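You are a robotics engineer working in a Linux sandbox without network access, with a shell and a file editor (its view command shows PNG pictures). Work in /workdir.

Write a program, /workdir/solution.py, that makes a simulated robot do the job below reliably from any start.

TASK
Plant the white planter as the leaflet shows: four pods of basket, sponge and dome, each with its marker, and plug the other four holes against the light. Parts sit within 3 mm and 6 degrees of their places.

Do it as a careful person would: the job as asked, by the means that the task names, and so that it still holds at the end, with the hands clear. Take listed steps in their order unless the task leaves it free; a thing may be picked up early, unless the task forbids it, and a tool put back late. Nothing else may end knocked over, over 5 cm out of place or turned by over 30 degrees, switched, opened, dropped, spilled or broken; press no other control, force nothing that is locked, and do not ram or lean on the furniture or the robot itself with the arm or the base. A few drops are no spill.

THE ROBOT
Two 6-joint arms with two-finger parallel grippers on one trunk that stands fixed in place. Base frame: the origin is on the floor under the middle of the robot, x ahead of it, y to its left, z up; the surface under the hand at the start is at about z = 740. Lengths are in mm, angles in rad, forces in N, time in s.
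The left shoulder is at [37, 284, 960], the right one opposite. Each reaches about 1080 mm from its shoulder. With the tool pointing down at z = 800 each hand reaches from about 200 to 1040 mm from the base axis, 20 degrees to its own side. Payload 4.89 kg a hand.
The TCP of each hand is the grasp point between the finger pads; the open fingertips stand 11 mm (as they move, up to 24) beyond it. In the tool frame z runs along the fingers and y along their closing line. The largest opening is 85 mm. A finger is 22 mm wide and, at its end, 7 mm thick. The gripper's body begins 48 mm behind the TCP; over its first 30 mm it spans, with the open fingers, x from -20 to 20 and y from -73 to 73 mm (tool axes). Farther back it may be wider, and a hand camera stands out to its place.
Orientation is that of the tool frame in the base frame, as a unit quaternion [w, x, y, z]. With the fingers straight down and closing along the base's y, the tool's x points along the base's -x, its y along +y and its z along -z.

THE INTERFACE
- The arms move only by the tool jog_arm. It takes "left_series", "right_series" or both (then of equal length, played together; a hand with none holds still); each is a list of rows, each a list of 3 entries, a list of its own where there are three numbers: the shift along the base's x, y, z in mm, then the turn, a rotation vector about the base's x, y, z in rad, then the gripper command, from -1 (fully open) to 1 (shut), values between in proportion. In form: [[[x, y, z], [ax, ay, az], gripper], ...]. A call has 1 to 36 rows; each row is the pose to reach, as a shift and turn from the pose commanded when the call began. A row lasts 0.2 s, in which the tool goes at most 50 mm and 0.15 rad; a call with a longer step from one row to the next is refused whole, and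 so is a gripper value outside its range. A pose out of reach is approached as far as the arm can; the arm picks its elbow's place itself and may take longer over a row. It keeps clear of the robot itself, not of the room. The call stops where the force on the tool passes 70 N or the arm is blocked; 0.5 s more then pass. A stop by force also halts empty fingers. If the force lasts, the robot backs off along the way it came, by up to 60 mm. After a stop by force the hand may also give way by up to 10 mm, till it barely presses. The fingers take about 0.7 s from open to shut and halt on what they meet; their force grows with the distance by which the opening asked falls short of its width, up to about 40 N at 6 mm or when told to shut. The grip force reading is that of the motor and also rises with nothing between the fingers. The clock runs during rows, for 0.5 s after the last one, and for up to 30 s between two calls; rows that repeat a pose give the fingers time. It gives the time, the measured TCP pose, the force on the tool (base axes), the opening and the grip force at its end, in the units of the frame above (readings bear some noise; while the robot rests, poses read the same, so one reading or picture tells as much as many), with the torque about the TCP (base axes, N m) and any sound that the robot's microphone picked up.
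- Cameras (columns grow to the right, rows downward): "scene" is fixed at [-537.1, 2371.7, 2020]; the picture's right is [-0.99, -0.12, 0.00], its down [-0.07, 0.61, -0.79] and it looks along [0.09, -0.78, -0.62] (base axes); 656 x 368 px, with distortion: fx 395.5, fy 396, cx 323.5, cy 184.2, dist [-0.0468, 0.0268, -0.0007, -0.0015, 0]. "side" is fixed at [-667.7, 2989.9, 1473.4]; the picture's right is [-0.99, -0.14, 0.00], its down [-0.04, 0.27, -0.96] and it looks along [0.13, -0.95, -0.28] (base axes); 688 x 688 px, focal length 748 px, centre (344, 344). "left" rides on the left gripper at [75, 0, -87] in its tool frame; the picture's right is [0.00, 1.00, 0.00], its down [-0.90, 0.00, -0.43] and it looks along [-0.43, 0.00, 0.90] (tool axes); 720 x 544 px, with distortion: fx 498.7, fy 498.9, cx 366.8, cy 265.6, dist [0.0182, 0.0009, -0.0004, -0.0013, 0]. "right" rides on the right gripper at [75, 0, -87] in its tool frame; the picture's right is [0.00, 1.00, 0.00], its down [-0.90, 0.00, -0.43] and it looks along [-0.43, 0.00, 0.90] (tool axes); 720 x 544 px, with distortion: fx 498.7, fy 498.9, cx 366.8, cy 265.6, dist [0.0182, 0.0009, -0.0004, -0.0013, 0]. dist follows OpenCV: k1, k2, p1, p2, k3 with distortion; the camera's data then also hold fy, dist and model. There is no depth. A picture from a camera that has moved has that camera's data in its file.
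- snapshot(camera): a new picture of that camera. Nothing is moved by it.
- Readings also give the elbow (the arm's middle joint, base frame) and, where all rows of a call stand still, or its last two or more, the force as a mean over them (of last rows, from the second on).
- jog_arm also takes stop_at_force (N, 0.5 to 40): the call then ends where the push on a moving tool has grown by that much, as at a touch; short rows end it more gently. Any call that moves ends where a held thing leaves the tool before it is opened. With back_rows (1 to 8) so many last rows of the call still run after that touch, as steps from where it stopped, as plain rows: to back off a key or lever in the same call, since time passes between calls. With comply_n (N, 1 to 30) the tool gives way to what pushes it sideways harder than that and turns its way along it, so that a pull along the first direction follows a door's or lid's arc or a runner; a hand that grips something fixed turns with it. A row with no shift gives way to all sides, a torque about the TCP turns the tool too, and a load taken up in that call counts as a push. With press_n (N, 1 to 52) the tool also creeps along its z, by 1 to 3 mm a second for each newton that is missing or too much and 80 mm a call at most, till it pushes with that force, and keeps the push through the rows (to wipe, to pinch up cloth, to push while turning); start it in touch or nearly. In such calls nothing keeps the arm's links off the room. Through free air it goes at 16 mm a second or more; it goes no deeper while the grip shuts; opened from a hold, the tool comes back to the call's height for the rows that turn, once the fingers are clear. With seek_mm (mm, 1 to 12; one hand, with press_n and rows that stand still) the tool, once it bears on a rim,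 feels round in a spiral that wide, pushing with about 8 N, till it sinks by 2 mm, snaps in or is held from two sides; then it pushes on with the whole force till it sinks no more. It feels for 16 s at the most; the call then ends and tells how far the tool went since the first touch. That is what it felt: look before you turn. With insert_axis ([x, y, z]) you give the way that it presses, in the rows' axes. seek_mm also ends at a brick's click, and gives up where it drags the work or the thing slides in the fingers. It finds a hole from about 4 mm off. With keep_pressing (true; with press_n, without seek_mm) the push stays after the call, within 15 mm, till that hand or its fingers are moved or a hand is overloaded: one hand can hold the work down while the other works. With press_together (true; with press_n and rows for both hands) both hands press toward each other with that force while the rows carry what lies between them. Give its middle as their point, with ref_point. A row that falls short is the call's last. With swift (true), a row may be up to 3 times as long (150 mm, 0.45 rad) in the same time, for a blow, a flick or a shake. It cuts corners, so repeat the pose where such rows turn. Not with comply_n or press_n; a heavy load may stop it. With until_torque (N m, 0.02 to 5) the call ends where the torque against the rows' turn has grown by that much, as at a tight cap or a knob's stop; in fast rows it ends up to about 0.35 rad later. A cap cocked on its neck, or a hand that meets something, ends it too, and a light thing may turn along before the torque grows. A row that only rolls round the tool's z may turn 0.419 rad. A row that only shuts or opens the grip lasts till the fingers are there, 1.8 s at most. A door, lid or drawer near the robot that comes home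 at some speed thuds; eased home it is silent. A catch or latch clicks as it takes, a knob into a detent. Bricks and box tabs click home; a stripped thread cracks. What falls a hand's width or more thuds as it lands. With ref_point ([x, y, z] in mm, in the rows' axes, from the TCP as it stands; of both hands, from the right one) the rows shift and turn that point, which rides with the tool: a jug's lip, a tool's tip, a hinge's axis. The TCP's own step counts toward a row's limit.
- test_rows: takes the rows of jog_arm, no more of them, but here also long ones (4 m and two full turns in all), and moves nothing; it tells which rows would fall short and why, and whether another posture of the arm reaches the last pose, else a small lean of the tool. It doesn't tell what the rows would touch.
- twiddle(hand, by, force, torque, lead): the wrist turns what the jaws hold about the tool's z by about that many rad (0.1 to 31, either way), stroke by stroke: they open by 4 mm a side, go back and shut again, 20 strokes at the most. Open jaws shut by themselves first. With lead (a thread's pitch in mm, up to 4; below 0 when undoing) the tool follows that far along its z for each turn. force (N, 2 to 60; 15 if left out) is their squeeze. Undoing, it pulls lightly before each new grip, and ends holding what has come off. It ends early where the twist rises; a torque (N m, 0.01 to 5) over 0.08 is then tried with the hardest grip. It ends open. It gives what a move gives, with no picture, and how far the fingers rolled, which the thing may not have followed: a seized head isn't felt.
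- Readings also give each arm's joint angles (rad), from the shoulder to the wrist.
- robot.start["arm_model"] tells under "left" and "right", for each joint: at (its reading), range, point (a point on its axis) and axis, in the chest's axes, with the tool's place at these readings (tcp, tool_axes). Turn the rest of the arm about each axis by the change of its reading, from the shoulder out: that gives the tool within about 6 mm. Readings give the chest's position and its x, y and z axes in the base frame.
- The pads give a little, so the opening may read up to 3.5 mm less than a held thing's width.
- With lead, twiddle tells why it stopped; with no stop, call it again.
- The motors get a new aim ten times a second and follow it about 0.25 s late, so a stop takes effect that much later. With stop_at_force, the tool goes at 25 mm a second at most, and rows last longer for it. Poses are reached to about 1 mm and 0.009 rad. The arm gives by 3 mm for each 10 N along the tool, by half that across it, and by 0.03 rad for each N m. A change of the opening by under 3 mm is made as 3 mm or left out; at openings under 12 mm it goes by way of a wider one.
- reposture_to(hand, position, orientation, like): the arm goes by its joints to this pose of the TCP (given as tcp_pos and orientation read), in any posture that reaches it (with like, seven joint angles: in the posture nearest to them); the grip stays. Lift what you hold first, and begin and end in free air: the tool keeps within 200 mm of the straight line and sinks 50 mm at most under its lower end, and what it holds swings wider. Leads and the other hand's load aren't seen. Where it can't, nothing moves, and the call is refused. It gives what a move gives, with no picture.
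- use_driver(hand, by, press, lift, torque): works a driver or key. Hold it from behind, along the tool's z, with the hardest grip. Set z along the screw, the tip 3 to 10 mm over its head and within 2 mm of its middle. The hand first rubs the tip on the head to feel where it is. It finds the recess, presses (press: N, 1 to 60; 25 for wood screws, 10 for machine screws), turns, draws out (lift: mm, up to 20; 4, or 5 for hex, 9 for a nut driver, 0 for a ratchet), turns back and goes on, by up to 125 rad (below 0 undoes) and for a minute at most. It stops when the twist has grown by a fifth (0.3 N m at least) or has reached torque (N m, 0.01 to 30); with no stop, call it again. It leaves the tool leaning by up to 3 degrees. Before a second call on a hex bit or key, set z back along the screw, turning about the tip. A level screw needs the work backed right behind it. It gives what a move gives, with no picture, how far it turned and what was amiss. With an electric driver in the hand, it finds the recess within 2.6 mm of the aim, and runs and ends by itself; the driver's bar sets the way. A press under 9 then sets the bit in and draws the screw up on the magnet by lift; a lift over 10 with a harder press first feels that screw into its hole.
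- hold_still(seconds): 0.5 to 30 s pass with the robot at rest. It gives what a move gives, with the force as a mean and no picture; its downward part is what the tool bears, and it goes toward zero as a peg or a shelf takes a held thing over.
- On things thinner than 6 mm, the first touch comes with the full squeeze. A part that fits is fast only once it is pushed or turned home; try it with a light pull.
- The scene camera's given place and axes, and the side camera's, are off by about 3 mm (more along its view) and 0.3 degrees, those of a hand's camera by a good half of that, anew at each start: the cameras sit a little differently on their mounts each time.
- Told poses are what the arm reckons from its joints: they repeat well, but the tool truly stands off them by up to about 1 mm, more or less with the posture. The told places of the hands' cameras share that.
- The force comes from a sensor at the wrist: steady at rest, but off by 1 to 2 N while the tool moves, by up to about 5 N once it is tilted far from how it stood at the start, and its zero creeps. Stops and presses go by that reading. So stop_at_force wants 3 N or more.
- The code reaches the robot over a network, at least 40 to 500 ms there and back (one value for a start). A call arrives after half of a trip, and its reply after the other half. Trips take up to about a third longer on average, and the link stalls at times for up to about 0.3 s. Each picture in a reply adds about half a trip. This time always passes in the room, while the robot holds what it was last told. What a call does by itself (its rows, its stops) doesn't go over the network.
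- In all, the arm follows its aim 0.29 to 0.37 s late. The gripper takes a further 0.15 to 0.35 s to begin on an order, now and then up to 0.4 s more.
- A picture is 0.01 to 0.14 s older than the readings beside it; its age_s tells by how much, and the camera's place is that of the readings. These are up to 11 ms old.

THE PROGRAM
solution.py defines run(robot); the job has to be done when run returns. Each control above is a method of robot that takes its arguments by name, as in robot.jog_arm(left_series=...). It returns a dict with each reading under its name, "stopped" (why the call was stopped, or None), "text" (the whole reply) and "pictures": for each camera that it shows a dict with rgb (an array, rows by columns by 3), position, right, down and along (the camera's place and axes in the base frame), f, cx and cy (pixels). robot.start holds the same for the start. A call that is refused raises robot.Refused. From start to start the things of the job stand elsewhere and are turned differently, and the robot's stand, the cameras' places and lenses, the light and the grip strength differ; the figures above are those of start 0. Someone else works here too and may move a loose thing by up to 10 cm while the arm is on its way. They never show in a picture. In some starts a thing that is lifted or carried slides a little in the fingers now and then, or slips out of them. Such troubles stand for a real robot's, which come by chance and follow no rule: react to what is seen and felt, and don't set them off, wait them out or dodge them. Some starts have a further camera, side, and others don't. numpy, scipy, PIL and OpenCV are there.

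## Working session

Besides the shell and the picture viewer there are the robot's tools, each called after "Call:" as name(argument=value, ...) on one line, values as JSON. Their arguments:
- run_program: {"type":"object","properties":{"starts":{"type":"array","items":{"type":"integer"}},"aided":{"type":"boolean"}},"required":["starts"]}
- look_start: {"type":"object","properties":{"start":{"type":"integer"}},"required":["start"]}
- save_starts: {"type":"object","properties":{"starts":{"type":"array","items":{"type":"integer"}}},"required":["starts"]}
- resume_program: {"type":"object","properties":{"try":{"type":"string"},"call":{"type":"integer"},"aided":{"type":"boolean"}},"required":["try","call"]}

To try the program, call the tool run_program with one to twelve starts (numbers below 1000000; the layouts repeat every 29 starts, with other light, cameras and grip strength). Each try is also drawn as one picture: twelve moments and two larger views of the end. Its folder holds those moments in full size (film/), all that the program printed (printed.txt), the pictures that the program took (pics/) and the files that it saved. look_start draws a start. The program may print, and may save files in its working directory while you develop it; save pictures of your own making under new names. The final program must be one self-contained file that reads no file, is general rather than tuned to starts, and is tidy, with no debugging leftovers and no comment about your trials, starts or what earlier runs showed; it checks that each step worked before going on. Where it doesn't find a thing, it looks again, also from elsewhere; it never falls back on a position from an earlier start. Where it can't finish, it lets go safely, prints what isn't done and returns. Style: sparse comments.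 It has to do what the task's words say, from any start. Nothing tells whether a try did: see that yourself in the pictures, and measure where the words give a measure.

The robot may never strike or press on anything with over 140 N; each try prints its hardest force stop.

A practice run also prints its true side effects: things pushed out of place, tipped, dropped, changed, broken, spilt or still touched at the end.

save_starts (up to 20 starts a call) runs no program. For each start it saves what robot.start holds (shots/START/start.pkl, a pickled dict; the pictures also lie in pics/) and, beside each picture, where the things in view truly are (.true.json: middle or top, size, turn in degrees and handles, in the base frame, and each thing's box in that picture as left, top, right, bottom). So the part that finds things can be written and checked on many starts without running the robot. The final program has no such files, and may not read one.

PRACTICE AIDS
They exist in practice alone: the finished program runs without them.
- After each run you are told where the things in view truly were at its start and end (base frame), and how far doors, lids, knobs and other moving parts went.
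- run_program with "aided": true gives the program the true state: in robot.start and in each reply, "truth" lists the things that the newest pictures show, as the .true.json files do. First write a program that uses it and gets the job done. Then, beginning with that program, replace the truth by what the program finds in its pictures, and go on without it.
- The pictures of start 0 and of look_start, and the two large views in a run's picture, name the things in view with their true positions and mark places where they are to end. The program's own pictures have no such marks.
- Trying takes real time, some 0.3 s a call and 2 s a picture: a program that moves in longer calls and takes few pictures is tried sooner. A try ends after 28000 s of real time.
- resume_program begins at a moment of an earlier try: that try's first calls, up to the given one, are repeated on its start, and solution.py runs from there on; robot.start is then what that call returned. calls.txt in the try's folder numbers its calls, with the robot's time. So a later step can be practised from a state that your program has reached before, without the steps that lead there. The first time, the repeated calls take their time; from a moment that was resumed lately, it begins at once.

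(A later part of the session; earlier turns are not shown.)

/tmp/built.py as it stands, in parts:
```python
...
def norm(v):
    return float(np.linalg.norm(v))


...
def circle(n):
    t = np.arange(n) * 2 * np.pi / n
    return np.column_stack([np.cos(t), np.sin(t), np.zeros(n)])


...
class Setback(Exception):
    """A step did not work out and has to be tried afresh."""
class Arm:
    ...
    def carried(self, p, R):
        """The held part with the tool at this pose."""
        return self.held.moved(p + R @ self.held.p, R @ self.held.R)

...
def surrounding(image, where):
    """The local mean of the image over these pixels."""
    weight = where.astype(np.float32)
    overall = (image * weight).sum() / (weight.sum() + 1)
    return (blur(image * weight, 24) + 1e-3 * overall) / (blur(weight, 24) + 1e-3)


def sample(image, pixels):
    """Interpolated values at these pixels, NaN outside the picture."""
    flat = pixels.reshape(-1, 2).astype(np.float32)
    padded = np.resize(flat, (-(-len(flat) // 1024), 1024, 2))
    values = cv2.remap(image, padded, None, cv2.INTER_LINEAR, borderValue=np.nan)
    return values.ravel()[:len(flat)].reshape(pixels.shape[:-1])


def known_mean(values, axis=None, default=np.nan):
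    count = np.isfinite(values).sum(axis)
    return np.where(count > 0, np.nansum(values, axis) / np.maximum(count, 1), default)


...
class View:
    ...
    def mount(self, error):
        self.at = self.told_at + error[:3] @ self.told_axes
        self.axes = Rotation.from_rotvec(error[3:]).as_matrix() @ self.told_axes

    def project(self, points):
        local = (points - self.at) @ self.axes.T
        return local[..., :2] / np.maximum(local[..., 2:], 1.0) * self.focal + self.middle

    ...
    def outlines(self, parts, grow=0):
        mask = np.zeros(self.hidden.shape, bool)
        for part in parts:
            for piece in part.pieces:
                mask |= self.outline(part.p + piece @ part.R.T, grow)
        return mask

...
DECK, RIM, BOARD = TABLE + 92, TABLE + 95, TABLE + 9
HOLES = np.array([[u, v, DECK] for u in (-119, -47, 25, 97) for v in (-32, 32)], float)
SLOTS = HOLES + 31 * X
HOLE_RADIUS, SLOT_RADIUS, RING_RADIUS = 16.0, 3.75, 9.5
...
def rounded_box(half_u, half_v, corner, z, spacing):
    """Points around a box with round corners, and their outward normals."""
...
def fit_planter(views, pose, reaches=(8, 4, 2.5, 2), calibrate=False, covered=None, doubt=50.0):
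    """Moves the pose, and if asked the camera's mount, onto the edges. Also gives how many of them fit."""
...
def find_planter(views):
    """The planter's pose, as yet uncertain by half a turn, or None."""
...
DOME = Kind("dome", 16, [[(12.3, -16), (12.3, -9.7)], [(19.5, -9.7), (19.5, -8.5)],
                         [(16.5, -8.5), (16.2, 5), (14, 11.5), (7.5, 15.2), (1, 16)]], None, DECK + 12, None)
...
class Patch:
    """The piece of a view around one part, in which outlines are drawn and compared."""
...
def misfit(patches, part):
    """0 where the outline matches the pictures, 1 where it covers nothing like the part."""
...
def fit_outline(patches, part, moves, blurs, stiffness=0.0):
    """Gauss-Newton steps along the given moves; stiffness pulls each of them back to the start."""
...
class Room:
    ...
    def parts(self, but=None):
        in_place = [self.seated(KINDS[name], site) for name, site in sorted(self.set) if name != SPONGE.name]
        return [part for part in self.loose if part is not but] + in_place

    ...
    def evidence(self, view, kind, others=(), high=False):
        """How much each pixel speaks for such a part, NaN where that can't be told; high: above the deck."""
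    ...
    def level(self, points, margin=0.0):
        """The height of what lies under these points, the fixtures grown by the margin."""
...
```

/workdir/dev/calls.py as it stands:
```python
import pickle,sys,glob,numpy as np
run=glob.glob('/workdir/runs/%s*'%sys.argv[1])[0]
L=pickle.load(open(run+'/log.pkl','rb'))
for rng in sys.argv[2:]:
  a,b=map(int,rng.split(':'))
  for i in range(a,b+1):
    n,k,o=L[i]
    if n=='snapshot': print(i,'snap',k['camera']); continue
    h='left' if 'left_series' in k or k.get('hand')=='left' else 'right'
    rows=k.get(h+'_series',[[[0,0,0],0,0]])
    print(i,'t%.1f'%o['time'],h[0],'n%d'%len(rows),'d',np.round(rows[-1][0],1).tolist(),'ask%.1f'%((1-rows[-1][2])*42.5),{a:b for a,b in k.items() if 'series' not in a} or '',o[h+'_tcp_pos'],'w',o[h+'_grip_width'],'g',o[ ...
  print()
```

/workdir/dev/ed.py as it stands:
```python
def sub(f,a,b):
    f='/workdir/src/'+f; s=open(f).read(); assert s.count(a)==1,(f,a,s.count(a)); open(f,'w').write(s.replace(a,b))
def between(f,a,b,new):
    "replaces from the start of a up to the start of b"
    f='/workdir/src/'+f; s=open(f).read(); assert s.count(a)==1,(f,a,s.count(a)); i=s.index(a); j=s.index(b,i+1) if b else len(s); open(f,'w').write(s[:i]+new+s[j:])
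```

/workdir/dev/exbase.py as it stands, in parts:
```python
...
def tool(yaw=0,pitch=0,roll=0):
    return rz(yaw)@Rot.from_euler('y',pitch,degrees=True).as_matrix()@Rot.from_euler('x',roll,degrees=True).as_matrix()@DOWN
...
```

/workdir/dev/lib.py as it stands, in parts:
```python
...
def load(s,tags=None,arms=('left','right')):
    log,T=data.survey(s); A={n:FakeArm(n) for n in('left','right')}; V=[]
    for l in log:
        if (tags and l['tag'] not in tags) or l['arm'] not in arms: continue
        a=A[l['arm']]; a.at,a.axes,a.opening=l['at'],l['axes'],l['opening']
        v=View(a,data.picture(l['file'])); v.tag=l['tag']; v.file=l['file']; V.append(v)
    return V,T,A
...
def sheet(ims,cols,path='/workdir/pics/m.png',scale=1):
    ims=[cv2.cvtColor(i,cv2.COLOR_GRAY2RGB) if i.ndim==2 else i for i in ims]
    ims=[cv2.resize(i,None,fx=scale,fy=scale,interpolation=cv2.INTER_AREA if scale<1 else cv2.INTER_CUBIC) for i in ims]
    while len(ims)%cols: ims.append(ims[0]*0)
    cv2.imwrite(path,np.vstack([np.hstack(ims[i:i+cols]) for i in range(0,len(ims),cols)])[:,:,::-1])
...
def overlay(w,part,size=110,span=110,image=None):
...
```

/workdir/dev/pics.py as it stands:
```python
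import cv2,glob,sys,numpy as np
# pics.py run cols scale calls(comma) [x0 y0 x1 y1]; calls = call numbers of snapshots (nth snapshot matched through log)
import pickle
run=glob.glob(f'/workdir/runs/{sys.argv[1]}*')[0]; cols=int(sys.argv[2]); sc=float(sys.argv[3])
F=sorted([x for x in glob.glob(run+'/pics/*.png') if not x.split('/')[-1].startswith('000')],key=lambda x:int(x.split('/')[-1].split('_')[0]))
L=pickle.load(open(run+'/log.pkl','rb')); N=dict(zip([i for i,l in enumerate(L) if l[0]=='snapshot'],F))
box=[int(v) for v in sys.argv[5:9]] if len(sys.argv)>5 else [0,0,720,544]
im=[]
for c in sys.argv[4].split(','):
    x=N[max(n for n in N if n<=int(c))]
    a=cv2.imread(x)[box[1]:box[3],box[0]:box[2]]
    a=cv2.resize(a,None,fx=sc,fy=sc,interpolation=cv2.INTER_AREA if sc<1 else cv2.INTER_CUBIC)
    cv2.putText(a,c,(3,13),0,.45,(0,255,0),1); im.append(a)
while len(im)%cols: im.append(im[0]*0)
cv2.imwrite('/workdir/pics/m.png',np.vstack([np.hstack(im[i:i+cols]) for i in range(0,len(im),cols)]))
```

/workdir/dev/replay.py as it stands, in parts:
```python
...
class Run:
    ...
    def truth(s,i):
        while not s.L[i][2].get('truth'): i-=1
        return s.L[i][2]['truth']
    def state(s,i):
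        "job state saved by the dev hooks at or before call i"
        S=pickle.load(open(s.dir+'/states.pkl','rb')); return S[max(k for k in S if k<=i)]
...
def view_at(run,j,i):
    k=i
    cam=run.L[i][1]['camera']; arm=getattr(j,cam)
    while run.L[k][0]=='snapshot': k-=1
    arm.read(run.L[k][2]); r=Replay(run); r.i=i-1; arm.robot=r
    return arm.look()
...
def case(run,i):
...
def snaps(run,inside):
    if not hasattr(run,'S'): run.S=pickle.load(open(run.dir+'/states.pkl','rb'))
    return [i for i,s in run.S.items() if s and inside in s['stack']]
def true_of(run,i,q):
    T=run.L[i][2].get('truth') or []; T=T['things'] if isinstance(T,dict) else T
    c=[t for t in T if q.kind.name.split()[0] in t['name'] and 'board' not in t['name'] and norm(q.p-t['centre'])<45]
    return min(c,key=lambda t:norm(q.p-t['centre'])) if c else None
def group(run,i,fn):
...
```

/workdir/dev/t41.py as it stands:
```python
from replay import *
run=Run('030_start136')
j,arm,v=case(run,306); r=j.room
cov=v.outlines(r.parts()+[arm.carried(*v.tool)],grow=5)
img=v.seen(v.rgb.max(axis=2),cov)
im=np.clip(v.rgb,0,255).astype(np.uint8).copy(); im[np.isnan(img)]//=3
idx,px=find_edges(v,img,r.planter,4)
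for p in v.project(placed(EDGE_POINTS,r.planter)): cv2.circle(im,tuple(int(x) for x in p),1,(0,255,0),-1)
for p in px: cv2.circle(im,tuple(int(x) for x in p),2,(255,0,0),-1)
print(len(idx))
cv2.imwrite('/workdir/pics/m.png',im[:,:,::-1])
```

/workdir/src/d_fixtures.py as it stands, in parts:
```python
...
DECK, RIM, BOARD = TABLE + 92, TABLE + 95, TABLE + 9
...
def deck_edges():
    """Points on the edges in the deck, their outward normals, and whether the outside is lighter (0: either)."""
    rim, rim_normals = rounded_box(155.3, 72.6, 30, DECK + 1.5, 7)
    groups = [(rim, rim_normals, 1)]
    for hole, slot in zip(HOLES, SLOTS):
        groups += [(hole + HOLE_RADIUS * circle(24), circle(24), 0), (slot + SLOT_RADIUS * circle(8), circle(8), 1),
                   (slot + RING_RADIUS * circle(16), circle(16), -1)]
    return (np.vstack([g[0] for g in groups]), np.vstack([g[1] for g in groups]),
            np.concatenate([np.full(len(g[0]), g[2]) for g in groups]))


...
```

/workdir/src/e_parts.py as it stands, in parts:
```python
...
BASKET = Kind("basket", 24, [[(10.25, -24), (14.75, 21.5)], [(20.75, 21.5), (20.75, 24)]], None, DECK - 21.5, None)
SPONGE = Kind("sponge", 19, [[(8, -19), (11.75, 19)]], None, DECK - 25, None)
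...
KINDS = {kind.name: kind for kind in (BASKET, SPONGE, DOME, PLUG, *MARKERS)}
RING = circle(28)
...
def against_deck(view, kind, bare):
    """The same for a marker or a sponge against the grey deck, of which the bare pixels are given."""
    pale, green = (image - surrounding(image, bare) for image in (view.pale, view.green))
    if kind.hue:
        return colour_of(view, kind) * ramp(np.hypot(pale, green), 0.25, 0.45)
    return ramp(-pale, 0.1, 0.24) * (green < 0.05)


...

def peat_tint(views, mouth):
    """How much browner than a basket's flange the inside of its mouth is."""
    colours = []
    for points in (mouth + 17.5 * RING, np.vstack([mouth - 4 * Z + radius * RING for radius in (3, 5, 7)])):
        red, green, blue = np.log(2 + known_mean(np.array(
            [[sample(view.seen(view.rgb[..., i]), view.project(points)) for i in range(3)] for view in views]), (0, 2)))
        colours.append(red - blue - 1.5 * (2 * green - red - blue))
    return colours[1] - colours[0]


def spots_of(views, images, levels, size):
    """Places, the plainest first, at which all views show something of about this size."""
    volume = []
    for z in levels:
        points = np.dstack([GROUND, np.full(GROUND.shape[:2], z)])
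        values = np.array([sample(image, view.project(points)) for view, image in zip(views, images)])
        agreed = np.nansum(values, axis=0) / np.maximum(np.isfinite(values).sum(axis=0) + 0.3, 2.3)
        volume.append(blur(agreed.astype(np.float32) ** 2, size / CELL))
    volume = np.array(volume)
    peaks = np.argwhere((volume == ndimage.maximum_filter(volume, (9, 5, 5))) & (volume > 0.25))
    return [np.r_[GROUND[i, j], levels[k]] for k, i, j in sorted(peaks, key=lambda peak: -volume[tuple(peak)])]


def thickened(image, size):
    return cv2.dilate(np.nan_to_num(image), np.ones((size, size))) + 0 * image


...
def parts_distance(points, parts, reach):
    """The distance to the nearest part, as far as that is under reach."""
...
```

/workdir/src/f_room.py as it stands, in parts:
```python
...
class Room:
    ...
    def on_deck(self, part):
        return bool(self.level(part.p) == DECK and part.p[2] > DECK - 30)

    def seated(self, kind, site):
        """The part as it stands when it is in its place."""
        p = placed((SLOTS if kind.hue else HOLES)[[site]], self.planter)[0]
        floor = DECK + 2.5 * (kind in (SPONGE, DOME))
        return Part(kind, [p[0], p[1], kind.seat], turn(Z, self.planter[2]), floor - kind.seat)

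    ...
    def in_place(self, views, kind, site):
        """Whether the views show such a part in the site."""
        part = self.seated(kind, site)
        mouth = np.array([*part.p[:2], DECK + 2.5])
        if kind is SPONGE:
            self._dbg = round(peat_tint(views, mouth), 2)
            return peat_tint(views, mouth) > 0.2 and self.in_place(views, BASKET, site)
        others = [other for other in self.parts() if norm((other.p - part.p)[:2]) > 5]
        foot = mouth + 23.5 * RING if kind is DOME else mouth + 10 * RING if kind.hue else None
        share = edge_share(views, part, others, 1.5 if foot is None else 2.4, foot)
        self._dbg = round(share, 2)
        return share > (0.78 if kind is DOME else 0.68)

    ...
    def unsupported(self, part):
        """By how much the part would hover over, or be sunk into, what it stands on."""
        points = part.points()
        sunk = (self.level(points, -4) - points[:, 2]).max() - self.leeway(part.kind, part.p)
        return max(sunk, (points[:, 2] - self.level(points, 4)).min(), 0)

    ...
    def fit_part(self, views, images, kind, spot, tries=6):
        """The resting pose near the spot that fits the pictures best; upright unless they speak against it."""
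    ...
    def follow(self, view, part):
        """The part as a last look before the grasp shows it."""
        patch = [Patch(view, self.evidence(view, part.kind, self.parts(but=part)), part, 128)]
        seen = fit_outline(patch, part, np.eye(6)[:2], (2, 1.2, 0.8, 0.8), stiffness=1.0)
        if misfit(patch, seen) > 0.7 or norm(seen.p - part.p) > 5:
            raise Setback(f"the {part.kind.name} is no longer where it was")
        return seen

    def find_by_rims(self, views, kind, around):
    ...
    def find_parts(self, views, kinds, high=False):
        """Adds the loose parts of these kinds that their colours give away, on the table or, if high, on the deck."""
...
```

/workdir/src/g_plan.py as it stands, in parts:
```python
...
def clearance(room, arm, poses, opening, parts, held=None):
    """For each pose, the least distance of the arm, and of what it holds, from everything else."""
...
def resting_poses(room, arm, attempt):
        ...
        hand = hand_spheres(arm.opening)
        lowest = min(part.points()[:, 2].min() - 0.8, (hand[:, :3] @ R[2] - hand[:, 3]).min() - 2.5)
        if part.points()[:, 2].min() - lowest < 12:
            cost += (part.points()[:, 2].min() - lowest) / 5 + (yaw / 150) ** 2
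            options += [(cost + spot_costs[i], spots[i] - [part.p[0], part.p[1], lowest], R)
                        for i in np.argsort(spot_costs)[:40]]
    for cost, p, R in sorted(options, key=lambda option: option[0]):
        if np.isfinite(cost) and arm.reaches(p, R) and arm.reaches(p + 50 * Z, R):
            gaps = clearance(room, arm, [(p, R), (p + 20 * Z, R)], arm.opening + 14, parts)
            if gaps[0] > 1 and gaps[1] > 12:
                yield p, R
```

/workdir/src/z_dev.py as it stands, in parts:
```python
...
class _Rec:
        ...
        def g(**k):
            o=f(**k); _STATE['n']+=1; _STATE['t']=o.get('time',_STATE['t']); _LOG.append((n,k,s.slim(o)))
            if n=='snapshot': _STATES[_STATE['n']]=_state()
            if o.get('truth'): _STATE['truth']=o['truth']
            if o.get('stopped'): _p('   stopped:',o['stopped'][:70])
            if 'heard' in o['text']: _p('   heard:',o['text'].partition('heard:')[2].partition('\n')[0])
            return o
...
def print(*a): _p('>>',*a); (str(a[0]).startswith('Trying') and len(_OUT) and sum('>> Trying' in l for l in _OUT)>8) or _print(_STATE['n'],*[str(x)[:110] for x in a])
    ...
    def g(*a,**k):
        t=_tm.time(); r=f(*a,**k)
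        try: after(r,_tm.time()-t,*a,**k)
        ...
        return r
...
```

```bash
cd /workdir/dev; cat > t43.py <<'E'
from replay import *
import os,lib
def setmodel(a,b,c,z):
    rim,rn=rounded_box(a,b,c,DECK+z,7)
    groups=[(rim,rn,1)]
    for hole, slot in zip(HOLES, SLOTS):
        groups += [(hole + HOLE_RADIUS * circle(24), circle(24), 0), (slot + SLOT_RADIUS * circle(8), circle(8), 1),(slot + RING_RADIUS * circle(16), circle(16), -1)]
    lib.EDGE_POINTS,lib.EDGE_NORMALS,lib.EDGE_SENSE=(np.vstack([g[0] for g in groups]), np.vstack([g[1] for g in groups]),np.concatenate([np.full(len(g[0]), g[2]) for g in groups]))
M=[(155.3,72.6,30,1.5),(154.7,72,32.5,2.5),(154.7,72,32.5,3.2)]
C=[]
for d in sorted(glob.glob('/workdir/runs/02[5-9]*')+glob.glob('/workdir/runs/030*'))[-7:]:
    if not os.path.exists(d+'/states.pkl'): continue
    run=Run(os.path.basename(d))
    S=[i for i in snaps(run,'insert')]
    for i in S[:50]:
        j,arm,v=case(run,i); r=j.room
        if arm.held is None or r.level(arm.carried(*v.tool).p)<DECK: continue
        cov=[v.outlines(r.parts()+[arm.carried(*v.tool)],grow=5)]
        o=[]
        for m in M:
            setmodel(*m); p,c=fit_planter([v],r.planter,(4,2.5,2),covered=cov,doubt=1); o+=[c,norm((p-r.planter)[:2])]
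        C.append(o)
C=np.array(C); print(len(C))
for k in range(3): print(np.sort(C[:,2*k])[:10],np.median(C[:,2*k]),np.percentile(C[:,2*k+1],[50,90,100]).round(2))
E=[]
for s in range(100,129,2):
    V,T,A=load(s); over=[v for v in V if v.tag.startswith('over')]; p0=find_planter(over); t=[x for x in T if 'planter' in x['name']][0]
    o=[]
    for m in M:
        setmodel(*m); cal=[v for v in V if v.tag=='cal' and v.arm.name=='right']
        A['right'].mount_error=np.zeros(6); [v.mount(np.zeros(6)) for v in cal]
        p=max((fit_planter(cal,p0+[0,0,f]) for f in(0,180)),key=lambda f:f[1])[0]
        p,c=fit_planter(cal,p,(4,2.5,2,2),calibrate=True); o+=[c,*(p[:2]-t['centre'][:2]),A['right'].mount_error[2]]
    E.append(o)
E=np.array(E); print(E.mean(0).round(2)); print(E.std(0).round(2))
E
python t43.py
```

```text
100
[ 2.  6. 32. 36. 37. 39. 40. 40. 40. 41.] 52.0 [0.32 0.7  1.28]
[ 2. 27. 31. 40. 40. 41. 42. 45. 48. 50.] 72.0 [0.42 0.85 1.31]
[ 3. 26. 36. 41. 42. 44. 46. 47. 49. 55.] 75.0 [0.43 0.84 1.22]
[ 8.4467e+02  1.0000e-02  0.0000e+00 -1.3700e+00  8.9153e+02  3.0000e-02
 -1.0000e-02 -9.0000e-01  8.8760e+02  2.0000e-02  1.0000e-02 -1.3200e+00]
[141.19   0.42   0.5    1.66 148.73   0.42   0.5    1.66 146.73   0.42
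   0.48   1.66]
```

```bash
cd /workdir/dev; python - <<'E'
from ed import *
sub('d_fixtures.py',"rounded_box(155.3, 72.6, 30, DECK + 1.5, 7)","rounded_box(154.7, 72, 32.5, RIM, 7)")
E
grep -B4 -A6 "deck \[.*\] 2$" ../runs/02[5-9]*/dev.txt ../runs/030*/dev.txt | cut -c1-200
```

```text
../runs/029_start129/dev.txt-[967 2658] examine plug [411.0, -282.8, 759.0] t0 az0 m0.06  | true d[-0.0, -0.8, 0.0] t0 y13
../runs/029_start129/dev.txt-[967 2658] plan c1.0 w3 open24 tool tilt 0 lean 0 twist 15 site 6 0.2s
../runs/029_start129/dev.txt-[974 2677] took ask0.0 w2.4 f26.4 [ 0.4 -0.  25.5]
../runs/029_start129/dev.txt-[976 2681] held [ 0. -0.  0.] rot0.0 | true-prior(tool) [0.3, 0.3, 0.3] t0/0
../runs/029_start129/dev.txt:[978 2685] deck [0.04 0.03 0.  ] 2
../runs/029_start129/dev.txt-[978 2685] >> Trying again: the planter is no longer where it was
../runs/029_start129/dev.txt-[980 2695] release plug [447.1, -300.1, 759.5] t0 az-7 m0.00 F [-0.9, 0.2, 1.5] w2.4
../runs/029_start129/dev.txt-[986 2707] deck [ 1.3  -3.48  1.71] 381
../runs/029_start129/dev.txt-[986 2707] searched plug [ 422. -300.  768.] 230 lacking 0
../runs/029_start129/dev.txt-[990 2718] examine plug [446.4, -300.5, 759.0] t0 az0 m0.08  | true d[0.4, -0.5, 0.0] t0 y0
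../runs/029_start129/dev.txt-[990 2718] plan c0.2 w3 open24 tool tilt 0 lean 0 twist -0 site 6 0.2s
```

```bash
cd /workdir/dev; sed -i "s/030_start136/029_start129/; s/case(run,306)/case(run,978)/" t41.py; python t41.py; python - <<'E'
from replay import *
run=Run('029_start129')
print(run.state(978)['planter'],run.state(990)['planter'])
for i in(5,978,990): print([ (t['centre'],t['yaw']) for t in (lambda T:T['things'] if isinstance(T,dict) else T)(run.truth(i)) if 'planter' in t['name']])
E
```

```text
20
[463.25183107 -10.93939129 -87.48934943] [ 4.61882424e+02 -1.13705183e-01 -8.95678526e+01]
[([463.0, -11.0, 787.0], -88.0)]
[([461.0, 0.0, 787.0], -90.0)]
[([461.0, 0.0, 787.0], -90.0)]
```

View /workdir/pics/m.png

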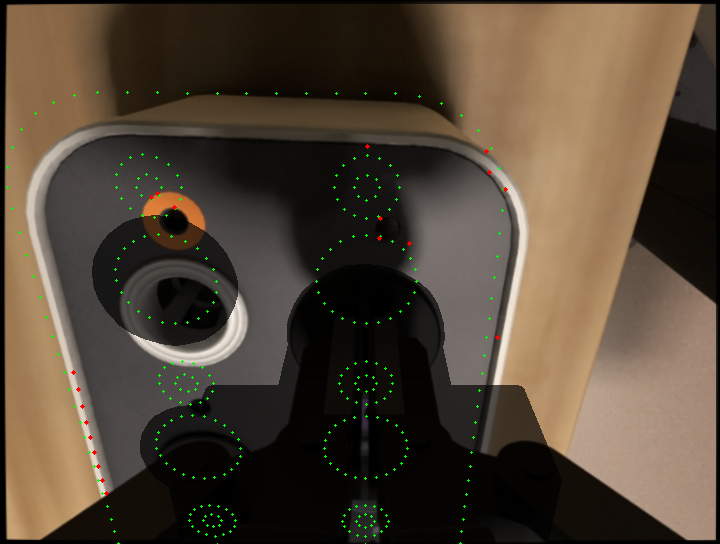

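```bash
cd /workdir/dev; python - <<'E'
from replay import *
run=Run('029_start129'); last=None
for i,l in enumerate(run.L):
    T=l[2].get('truth')
    if not T: continue
    T=T['things'] if isinstance(T,dict) else T
    q=[(t['centre'],t['yaw']) for t in T if 'planter' in t['name']]
    if q and q!=last: print(i,l[0],q,l[2].get('stopped')); last=q
E
grep -n "stopped\|heard" ../runs/029_start129/dev.txt | cut -c1-160 | tail -32
```

```text
0 start [([463.0, -11.0, 787.0], -88.0)] None
924 jog_arm [([461.0, 0.0, 787.0], -90.0)] None
16:[70 183]    heard:  thud
31:[104 278]    stopped: stopped in row 10 (left hand): the force on the tool changed by as muc
76:[215 580]    heard:  thud
184:[664 1746]    stopped: stopped in row 11 (right hand): the force on the tool changed by as mu
256:[821 2238]    stopped: stopped in row 10 (right hand): the force on the tool changed by as mu
263:[841 2291]    stopped: stopped in row 10 (right hand): the force on the tool changed by as mu
269:[857 2335]    stopped: stopped in row 15 (right hand): the held thing left the tool; the comm
283:[886 2428]    stopped: stopped in row 9 (right hand): the force on the tool changed by as muc
298:[942 2590]    stopped: stopped in row 10 (right hand): the force on the tool changed by as mu
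346:[1072 2934]    stopped: stopped in row 13 (left hand): the force on the tool changed by as muc
359:[1114 3045]    stopped: stopped in row 13 (right hand): the force on the tool changed by as mu
```

```bash
cd /workdir/dev; sed -n 283,300p ../runs/029_start129/dev.txt | cut -c1-170; python calls.py 029_start129 918:927 | cut -c1-200
```

```text
[886 2428]    stopped: stopped in row 9 (right hand): the force on the tool changed by as muc
[886 2428] release plug [496.3, -34.0, 837.1] t0 az-55 m0.00 F [0.2, 0.1, 1.5] w2.4
[892 2442]   rims plug [436.5, -109.9, 833.3] t174 az6 m0.15 0.86 1s  | true d[0.5, 0.1, 1.3] t180 y15
[894 2448]   rims plug [436.5, -110.0, 833.3] t175 az12 m0.17 0.87 2s  | true d[0.5, -0.0, 1.3] t180 y15
[894 2448] examine plug [436.5, -110.0, 833.3] t175 az12 m0.17  | true d[0.5, -0.0, 1.3] t180 y15
[894 2448] plan c18.2 w39.5 open54 tool tilt 5 lean 170 twist -13 site None 11.6s
[900 2476] took ask35.0 w39.1 f17.4 [-5.   0.  22.5]
[902 2485] release plug [422.1, -300.0, 764.5] t126 az-59 m0.00 F [0.9, -3.2, 0.7] w39.1
[912 2508] examine plug [427.1, -307.9, 759.9] t176 az-61 m0.12  | true d[0.1, 0.1, 0.9] t176 y-53
[912 2508] plan c16.0 w39.5 open54 tool tilt 14 lean 170 twist -47 site None 0.6s
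[919 2526] took ask35.0 w38.8 f18.2 [ 0.6 -0.  19. ]
[922 2537] release plug [422.3, -300.0, 767.0] t110 az-60 m0.00 F [1.3, -5.2, 0.1] w38.8
[932 2562] examine plug [433.4, -320.6, 760.1] t177 az132 m0.20  | true d[0.4, -0.6, 1.1] t176 y112
[932 2562] plan c15.4 w39.5 open54 tool tilt 9 lean 170 twist 62 site None 0.3s
[940 2584] took ask35.0 w39.1 f18.4 [ 0.3  0.  19.1]
[942 2590]    stopped: stopped in row 10 (right hand): the force on the tool changed by as mu
[942 2590] release plug [447.1, -299.7, 760.3] t170 az60 m0.00 F [0.1, 0.4, 2.1] w39.1
[950 2610] examine plug [439.1, -301.1, 758.8] t154 az7 m0.15  | true d[0.1, -1.1, 0.8] t151 y109
918 t2523.1 r n2 d [0.0, 0.0, 0.0] ask35.0  [424.6, -305.1, 778.4] w 38.8 g 18.1 F [0.1, -0.5, 0.7]  
919 t2526.3 r n11 d [0.0, 0.0, 55.0] ask35.0  [424.6, -305.2, 833.3] w 38.8 g 18.2 F [-0.3, -0.5, 0.1]  
920 t2530.7 r n16 d [-7.3, 13.1, -21.2] ask35.0  [417.0, -291.5, 812.1] w 38.8 g 18.4 F [1.2, -3.5, -0.7]  
921 t2533.7 r n10 d [-3.7, 6.5, -10.6] ask35.0  [413.1, -285.2, 801.7] w 38.8 g 17.9 F [1.2, -4.5, -1.5]  
922 t2536.7 r n10 d [0.5, -0.3, -26.0] ask35.0 {'stop_at_force': 4} [414.0, -285.6, 776.0] w 38.8 g 18.2 F [1.3, -5.2, 0.1]  
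923 t2538.5 r n2 d [0.0, 0.0, 0.0] ask52.8  [414.0, -285.7, 776.0] w 52.7 g 0.1 F [1.7, -4.8, -1.0]  
924 t2540.5 r n5 d [-19.4, 33.7, 22.7] ask52.8  [394.2, -253.4, 798.0] w 52.7 g 0.1 F [1.5, -8.3, -2.8]  
925 t2544.7 r n15 d [6.2, -10.0, 39.1] ask52.8  [401.2, -261.7, 837.1] w 52.7 g 0.0 F [0.7, -3.0, -1.1]  
926 t2548.2 r n12 d [4.1, -6.7, 26.1] ask52.8  [404.8, -268.8, 864.0] w 52.7 g 0.0 F [0.7, -1.1, -0.2]  
927 t2550.2 r n2 d [0.0, 0.0, 0.0] ask85.0  [404.8, -268.7, 864.0] w 84.7 g 0.2 F [0.7, -0.9, -0.4]  
```

```bash
cd /workdir/dev; python - <<'E'
from ed import *
sub('g_plan.py',"""            gaps = clearance(room, arm, [(p, R), (p + 20 * Z, R)], arm.opening + 14, parts)
            if gaps[0] > 1 and gaps[1] > 12:""","""            poses = [(p + shift, R) for shift in (0, 20 * Z, -25 * R[:, 2], -45 * R[:, 2])]
            gaps = clearance(room, arm, poses, arm.opening + 14, parts)
            if gaps[0] > 1 and min(gaps[1:]) > 12:""")
E
cat > t44.py <<'E'
from replay import *
import os
ims=[]; out=[]
for d in sorted(glob.glob('/workdir/runs/02[7-9]*')+glob.glob('/workdir/runs/030*')):
    if not os.path.exists(d+'/states.pkl'): continue
    run=Run(os.path.basename(d))
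    for i in snaps(run,'take'):
        j,arm,v=case(run,i); r=j.room
        part=min(r.loose,key=lambda q:norm(q.p-(v.tool[0]+55*v.tool[1][:,2])))
        I=r.evidence(v, part.kind, r.parts(but=part))
        patch = [Patch(v, I, part, 128)]
        seen = fit_outline(patch, part, np.eye(6)[:2], (2, 1.2, 0.8, 0.8), stiffness=1.0)
        m=misfit(patch,seen); t=true_of(run,i,part)
        out.append((m,norm(seen.p-part.p),part.kind.name,os.path.basename(d),i,t and round(norm((part.p-t['centre'])[:2]),1),t and round(norm((seen.p-t['centre'])[:2]),1)))
        if m>.5: ims+=[overlay(v,seen,200,120),overlay(v,seen,200,120,I)]; print(out[-1])
print(len(out),[ (round(o[1],1),o[2][:5],o[5],o[6]) for o in sorted(out,key=lambda o:-o[1])[:12]])
sheet(ims[:24],6)
E
python t44.py
```

```text
(1.0, 0.0, 'plug', '028_start105', 1342, None, None)
(1.0, 0.0, 'plug', '028_start105', 1362, None, None)
(1.0, 0.0, 'plug', '028_start105', 1382, None, None)
(1.0, 0.0, 'plug', '028_start105', 1426, None, None)
(1.0, 0.0, 'plug', '028_start105', 1445, None, None)
(1.0, 0.0, 'plug', '028_start105', 1465, None, None)
(1.0, 0.0, 'plug', '028_start105', 1486, None, None)
(1.0, 0.0, 'plug', '028_start105', 1605, None, None)
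(1.0, 0.0, 'plug', '028_start105', 1626, None, None)
(1.0, 0.0, 'basil marker', '028_start105', 1849, 0.5, 0.5)
(np.float64(0.653367396763393), 0.4484494768383157, 'dill marker', '028_start105', 1870, 0.2, 0.4)
(np.float64(0.739669745886705), 0.9965799456810834, 'mint marker', '028_start105', 1911, None, None)
(np.float64(0.7204029083251953), 0.7116570899366, 'mint marker', '028_start105', 1926, None, None)
(1.0, 3.6435577317836656e-05, 'sponge', '028_start107', 579, 0.7, 0.7)
(1.0, 0.0, 'plug', '028_start107', 709, None, None)
(1.0, 0.0, 'plug', '028_start107', 725, None, None)
(1.0, 0.0, 'plug', '028_start107', 781, None, None)
(1.0, 0.0, 'plug', '028_start107', 798, None, None)
(1.0, 0.0, 'plug', '028_start107', 808, None, None)
(1.0, 0.0, 'plug', '028_start107', 818, None, None)
(1.0, 0.0, 'plug', '028_start107', 829, None, None)
(1.0, 0.0, 'plug', '028_start107', 839, None, None)
(1.0, 0.0, 'plug', '028_start107', 849, None, None)
(1.0, 0.0, 'plug', '028_start107', 859, None, None)
(1.0, 0.0, 'plug', '028_start107', 869, None, None)
(1.0, 0.0, 'plug', '028_start107', 879, None, None)
(1.0, 0.0, 'plug', '028_start107', 891, None, None)
(1.0, 0.0, 'plug', '028_start107', 1451, None, None)
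(1.0, 0.0, 'plug', '028_start107', 1472, None, None)
(1.0, 0.0, 'plug', '028_start107', 1489, None, None)
(1.0, 0.0, 'plug', '028_start107', 1508, None, None)
(1.0, 0.0, 'plug', '028_start107', 1525, None, None)
(1.0, 0.0, 'plug', '028_start107', 1543, None, None)
(1.0, 0.0, 'plug', '028_start107', 1560, None, None)
(1.0, 0.0, 'plug', '028_start107', 1580, None, None)
(1.0, 0.0, 'plug', '028_start107', 1597, None, None)
(1.0, 0.0, 'plug', '028_start107', 1617, None, None)
(1.0, 0.0, 'plug', '028_start107', 1634, None, None)
(1.0, 0.0, 'plug', '028_start107', 1652, None, None)
(1.0, 0.0, 'plug', '028_start107', 1669, None, None)
(1.0, 0.0, 'plug', '028_start107', 1687, None, None)
(1.0, 0.0, 'plug', '028_start107', 1704, None, None)
(1.0, 0.0, 'plug', '028_start107', 1724, None, None)
(1.0, 0.0, 'plug', '028_start107', 1741, None, None)
(1.0, 0.0, 'plug', '028_start107', 1759, None, None)
(np.float64(1.0), 0.8195541608858933, 'basket', '029_start129', 89, None, None)
(np.float64(0.5032626781956295), 0.5070472612423287, 'dill marker', '029_start129', 1084, 0.4, 0.7)
(np.float64(0.680396511130137), 1.7034843934476736, 'mint marker', '029_start129', 1124, None, None)
(np.float64(0.6521483617471464), 1.000979432317564, 'dill marker', '030_start131', 1411, 0.9, 1.9)
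(np.float64(0.7636824627311863), 0.34186410275497264, 'mint marker', '030_start131', 1532, None, None)
(np.float64(0.7188026251966018), 0.7325884435234666, 'mint marker', '030_start131', 1542, None, None)
(np.float64(0.7477588318941886), 0.7918587319747141, 'mint marker', '030_start131', 1552, None, None)
207 [(2.0, 'spong', 0.9, 2.6), (1.7, 'mint ', None, None), (1.7, 'spong', 0.3, 1.6), (1.5, 'dill ', 1.9, 0.8), (1.2, 'spong', 1.2, 2.4), (1.2, 'baske', 1.1, 0.6), (1.2, 'spong', 1.4, 1.6), (1.2, 'spong', 0.6, 0.8), (1.1, 'baske', 1.1, 1.2), (1.1, 'spong', 0.1, 1.2), (1.1, 'baske', None, None), (1.0, 'baske', 1.0, 0.4)]
```

View /workdir/pics/m.png

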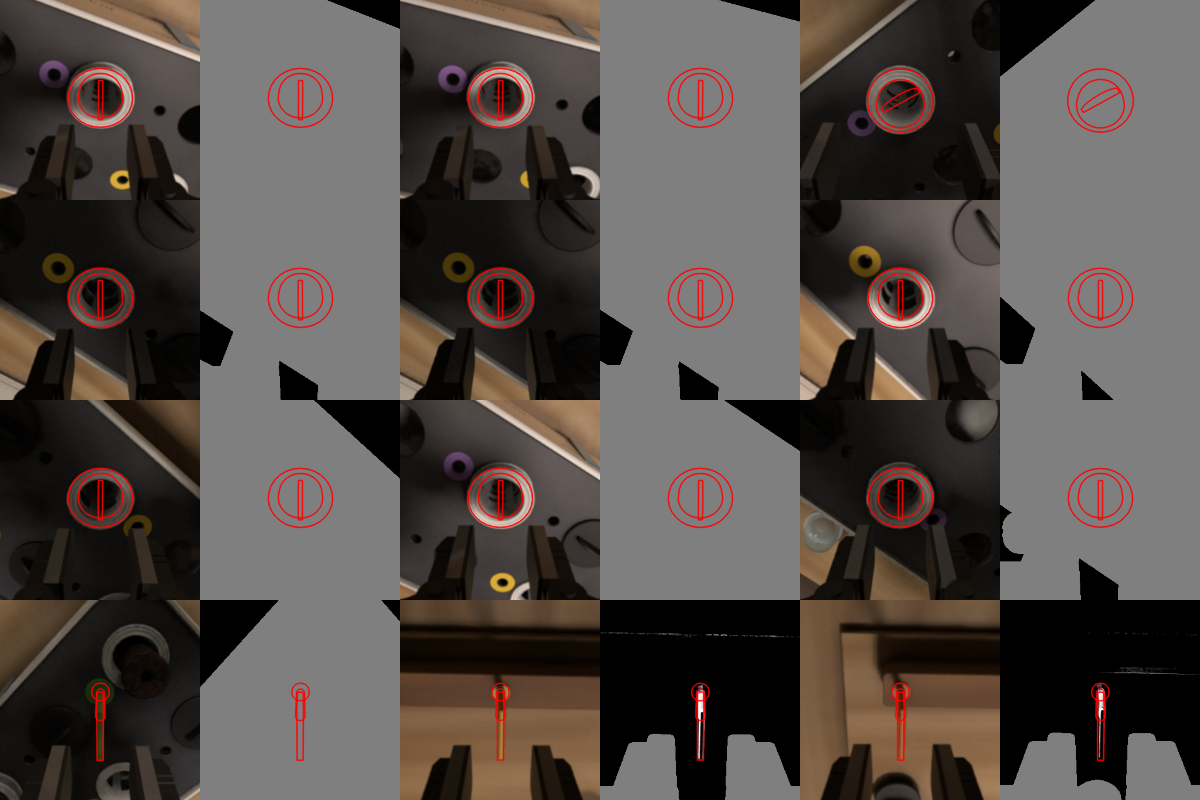

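```bash
cd /workdir/dev; cat >> t44.py <<'E'
for k in('basket','sponge','dome','plug','marker'):
    q=np.array([(o[5],o[6],o[0]) for o in out if k in o[2] and o[5] is not None and o[0]<.99])
    print(k,len(q),np.percentile(q[:,0],[50,90,100]),np.percentile(q[:,1],[50,90,100]),np.percentile(q[:,2],[50,90,100]).round(2))
E
python t44.py | tail -5
```

```text
basket 29 [0.7  1.22 2.1 ] [0.9 1.4 2.1] [0.06 0.18 0.25]
sponge 24 [0.45 0.9  1.4 ] [0.75 1.6  2.6 ] [0.11 0.45 0.46]
dome 20 [0.65 1.02 1.2 ] [0.75 1.01 1.2 ] [0.04 0.07 0.13]
plug 24 [0.75 1.4  1.6 ] [0.95 1.44 1.7 ] [0.04 0.1  0.14]
marker 30 [0.55 1.1  1.9 ] [0.65 0.9  1.9 ] [0.14 0.41 0.65]
```

```bash
cd /workdir/dev; python - <<'E'
from ed import *
sub('f_room.py',"""        if misfit(patch, seen) > 0.7 or norm(seen.p - part.p) > 5:
            raise Setback(f"the {part.kind.name} is no longer where it was")
        return seen
""","""        doubt = misfit(patch, seen)
        if doubt > (0.92 if part.kind.hue else 0.7) or norm(seen.p - part.p) > 5:
            raise Setback(f"the {part.kind.name} is no longer where it was")
        return seen if doubt < 0.25 else part
""")
sub('f_room.py',"(0.78 if kind is DOME else 0.68)","(0.71 if kind is DOME else 0.68)")
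E
grep -n "in_place sponge" ../runs/030_start131/dev.txt | cut -c1-120 | head -14; python pics.py 030_start131 3 0.55 $(python - <<'E'
from replay import *
run=Run('030_start131'); print(','.join(map(str,[i for i in snaps(run,'look_around') if 160<i<176][:3]+[i for i in snaps(run,'inspect') if 176<i<330][:3])))
E
)
```

```text
59:[174 460] in_place sponge 0 True 0.85 
85:[261 689] in_place sponge 0 False 0.07 
87:[265 697] in_place sponge 0 True 0.85 
89:[265 697] in_place sponge 3 True 0.94  | true d[1.3, 0.9, 0.0] t0 y138
91:[265 697] in_place sponge 4 True 0.93  | true d[0.7, 0.5, 0.0] t0 y-121
93:[265 697] in_place sponge 7 True 0.95  | true d[1.4, 1.4, 0.0] t0 y-51
```

View /workdir/pics/m.png

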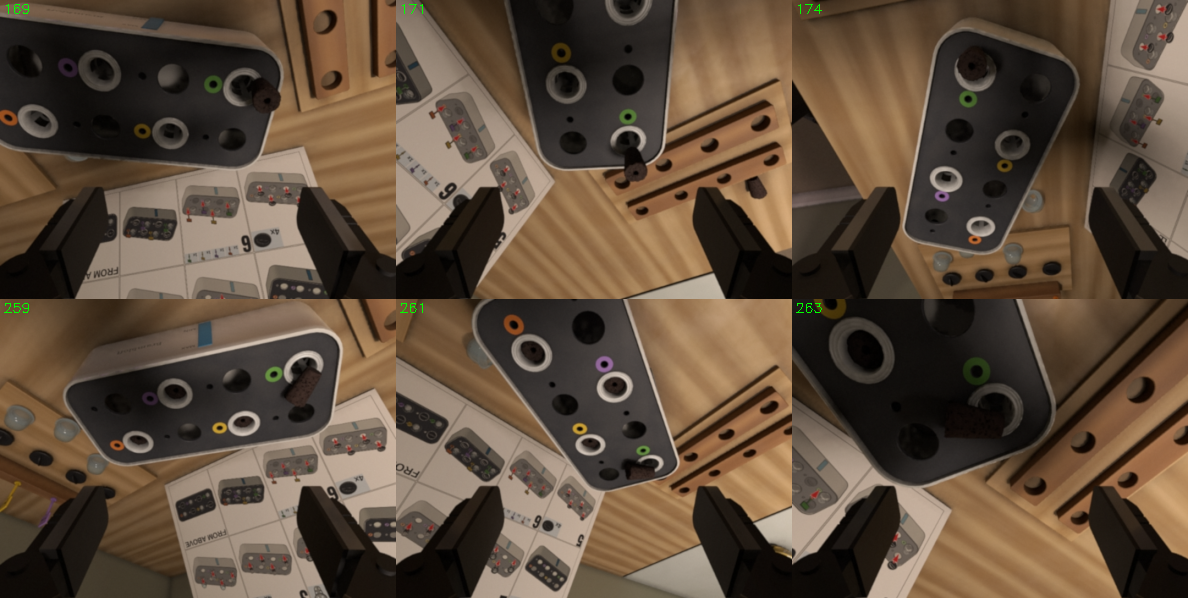

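```bash
cd /workdir/dev; python - <<'E'
from ed import *
between('e_parts.py','def peat_tint(','def spots_of(','''def peat_tint(views, mouth):
    """How much browner than a basket's flange the inside of its mouth is, and what share of the flange peat hides."""
    inside = np.vstack([mouth - 4 * Z + radius * RING for radius in (3, 5, 7)])
    tints, hidden = [], [0]
    for view in views:
        flange = view.project(mouth + 17.75 * circle(60))
        brown, light = view.seen(-view.pale - 1.5 * view.green), sample(view.seen(view.light), flange)
        if np.isfinite(light).mean() > 0.5:
            white = known_mean(sample(brown, flange)[light >= np.nanmedian(light)])
            tints.append(known_mean(sample(brown, view.project(inside))) - white)
            hidden.append(np.mean((sample(brown, flange) > white + 0.35) & (light < np.nanmedian(light) - 0.4)))
    return known_mean(np.array(tints), default=0), max(hidden)


''')
sub('f_room.py',"""            self._dbg = round(peat_tint(views, mouth), 2)
            return peat_tint(views, mouth) > 0.2 and self.in_place(views, BASKET, site)
""","""            tint, hidden = peat_tint(views, mouth)
            self._dbg = np.round([tint, hidden], 2)
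            return tint > 0.25 and hidden < 0.05 and self.in_place(views, BASKET, site)
""")
E
cat > t45.py <<'E'
from replay import *
import os
res=[]
for d in sorted(glob.glob('/workdir/runs/02[6-9]*')+glob.glob('/workdir/runs/030*')):
    if not os.path.exists(d+'/states.pkl'): continue
    run=Run(os.path.basename(d))
    for fn in('inspect','look_around'):
        S=[i for i in snaps(run,fn) if sum(n=='basket' for n,_ in run.S[i]['set'])==4 and not any(n=='dome' for n,_ in run.S[i]['set']) and (fn=='look_around' or 'look_around' not in run.S[i]['stack'])]
        G=[]
        for i in S:
            if G and i-G[-1][-1]<=3 and len(G[-1])<(2 if fn=='inspect' else 3): G[-1].append(i)
            else: G.append([i])
        for g in G[:6]:
            j,arm,_=case(run,g[0]); V=[view_at(run,j,k) for k in g]; r=j.room
            for site in j.colours.values():
                p=r.seated(SPONGE,site); mouth=np.array([*p.p[:2],DECK+2.5]); t=true_of(run,g[-1],p)
                res.append((bool(t and norm(p.p-t['centre'])<6),('sponge',site) in r.set,*np.round(peat_tint(V,mouth),2).tolist(),os.path.basename(d),g[-1],site))
for flag in(True,False):
    q=[x for x in res if x[0]==flag]; print(flag,len(q))
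    if flag: print(sorted(q,key=lambda x:x[2])[:6]); print(sorted(q,key=lambda x:-x[3])[:8])
    else: print([x[1:] for x in sorted(q,key=lambda x:-x[2])[:25]])
E
python t45.py
```

```text
True 39
[(True, True, 0.0, 0.0, '029_start129', 242, 0), (True, True, 0.0, 0.0, '030_start131', 265, 7), (True, True, 0.0, 0.0, '030_start131', 309, 3), (True, True, 0.41, 0.0, '030_start131', 309, 4), (True, True, 0.42, 0.0, '030_start131', 303, 3), (True, True, 0.44, 0.0, '029_start129', 235, 0)]
[(True, True, 0.53, 0.0, '026_start104', 237, 0), (True, True, 0.57, 0.0, '026_start104', 237, 4), (True, True, 0.48, 0.0, '026_start104', 237, 7), (True, True, 0.54, 0.0, '026_start119', 215, 3), (True, True, 0.55, 0.0, '026_start119', 215, 4), (True, True, 0.55, 0.0, '026_start119', 215, 7), (True, True, 0.48, 0.0, '029_start129', 636, 0), (True, True, 0.54, 0.0, '029_start129', 636, 4)]
False 57
[(True, 0.57, 0.0, '026_start104', 237, 3), (True, 0.54, 0.0, '026_start119', 215, 0), (True, 0.52, 0.0, '029_start129', 636, 3), (True, 0.46, 0.33, '030_start131', 265, 0), (True, 0.36, 0.4, '030_start131', 316, 0), (False, 0.25, 0.3, '030_start131', 174, 0), (True, 0.24, 0.45, '030_start131', 289, 0), (False, 0.18, 0.0, '029_start129', 201, 4), (False, 0.15, 0.0, '029_start129', 223, 4), (True, 0.14, 0.33, '030_start131', 261, 0), (False, 0.14, 0.0, '030_start131', 174, 4), (True, 0.11, 0.4, '030_start131', 295, 0), (False, 0.1, 0.0, '029_start129', 178, 4), (False, 0.09, 0.0, '030_start136', 188, 0), (False, 0.08, 0.0, '029_start129', 223, 3), (False, 0.08, 0.0, '029_start129', 229, 3), (False, 0.08, 0.0, '029_start129', 229, 7), (False, 0.08, 0.0, '029_start129', 235, 7), (False, 0.08, 0.0, '030_start131', 152, 7), (False, 0.08, 0.0, '030_start131', 174, 3), (False, 0.08, 0.0, '030_start136',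 165, 4), (False, 0.08, 0.0, '030_start136', 188, 3), (False, 0.07, 0.0, '030_start131', 152, 0), (False, 0.07, 0.0, '030_start131', 152, 4), (False, 0.06, 0.0, '026_start104', 154, 0)]
```

```bash
cd /workdir/dev; python - <<'E'
from ed import *
sub('f_room.py',"tint > 0.25 and hidden < 0.05","tint > 0.28 and hidden < 0.1")
sub('e_parts.py',"""    pale, green = (image - surrounding(image, bare) for image in (view.pale, view.green))
""","""    colours = view.pale, view.green
    plain = bare & (np.hypot(*(image - np.median(np.r_[image[bare], 0]) for image in colours)) < 0.2)
    pale, green = (image - surrounding(image, plain) for image in colours)
""")
E
cat > t46.py <<'E'
from replay import *
import sys
ims=[]
CASES=[('030_start131',174,'look_around','sponge'),('030_start131',289,'look_around','sponge'),('030_start131',1037,'look_around','basil marker'),('030_start136',1133,'examine','thyme marker'),('030_start136',1317,'examine','thyme marker')]
for name,i,fn,kn in CASES:
    run=Run(name); j,V,ks=group(run,i,fn); r=j.room; kind=KINDS[kn]; r.loose=[q for q in r.loose if q.kind is not kind or not r.on_deck(q)]
    if kind is SPONGE: r.set.discard(('sponge',0))
    T=run.truth(ks[-1]); T=T['things'] if isinstance(T,dict) else T
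    tt=[(t['centre'],t['tilt']) for t in T if kn.split()[0] in t['name'] and t['centre'][2]>820]
    I=[r.evidence(v,kind,r.parts(),True) for v in V]
    S=spots_of(V,[thickened(x,9) for x in I],DECK+np.r_[3,20:90:15],5) if kind.hue else spots_of(V,I,DECK+np.r_[6:60:10],7)
    print(name,ks,tt,[s.tolist() for s in S[:4]],[round(float(parts_distance(s,r.parts(),60))) for s in S[:4]])
    n=len(r.loose); r.find_parts(V,[kind],True); F=[q for q in r.loose if q.kind is kind and r.on_deck(q)]
    for f in F: print('   found',f.p.round(),round(f.tilt),round(f.misfit,2))
    if not F:
        f=r.fit_part(V,I,kind,S[0] if S else np.array(tt[0][0])); print('   NOT; fit',f.p.round(),round(f.tilt),round(f.misfit,2),r.unsupported(f),parts_distance(f.p,r.parts(),60))
    V=(V*2)[:4]; I=(I*2)[:4]
    ims+=[overlay(v,f,150,130) for v in V]+[overlay(v,f,150,130,x) for v,x in zip(V,I)]
sheet(ims,8)
E
python t46.py
```

```text
030_start131 [169, 171, 174] [] [[712.0, 156.0, 878.0]] [44]
   found [713. 161. 851.] 0 0.18
030_start131 [284, 286, 289] [([720.0, 135.0, 844.0], 84)] [] []
   NOT; fit [720. 134. 843.] 87 0.36 0.0 8.159550595361338
030_start131 [1033, 1035] [([663.0, 4.0, 837.0], 94)] [[676.0, 32.0, 835.0], [656.0, -16.0, 835.0]] [16, 13]
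   NOT; fit [662.   4. 837.] 94 0.08 0.0 2.3751642614045596
030_start136 [1126, 1128, 1130, 1133] [([514.0, -30.0, 837.0], 94)] [[496.0, -12.0, 835.0], [524.0, -40.0, 835.0]] [21, 8]
   found [516. -30. 837.] 94 0.13
030_start136 [1310, 1312, 1314, 1317] [([514.0, -30.0, 837.0], 94)] [[488.0, -12.0, 835.0], [524.0, -40.0, 835.0]] [22, 8]
   found [515. -30. 837.] 94 0.12
```

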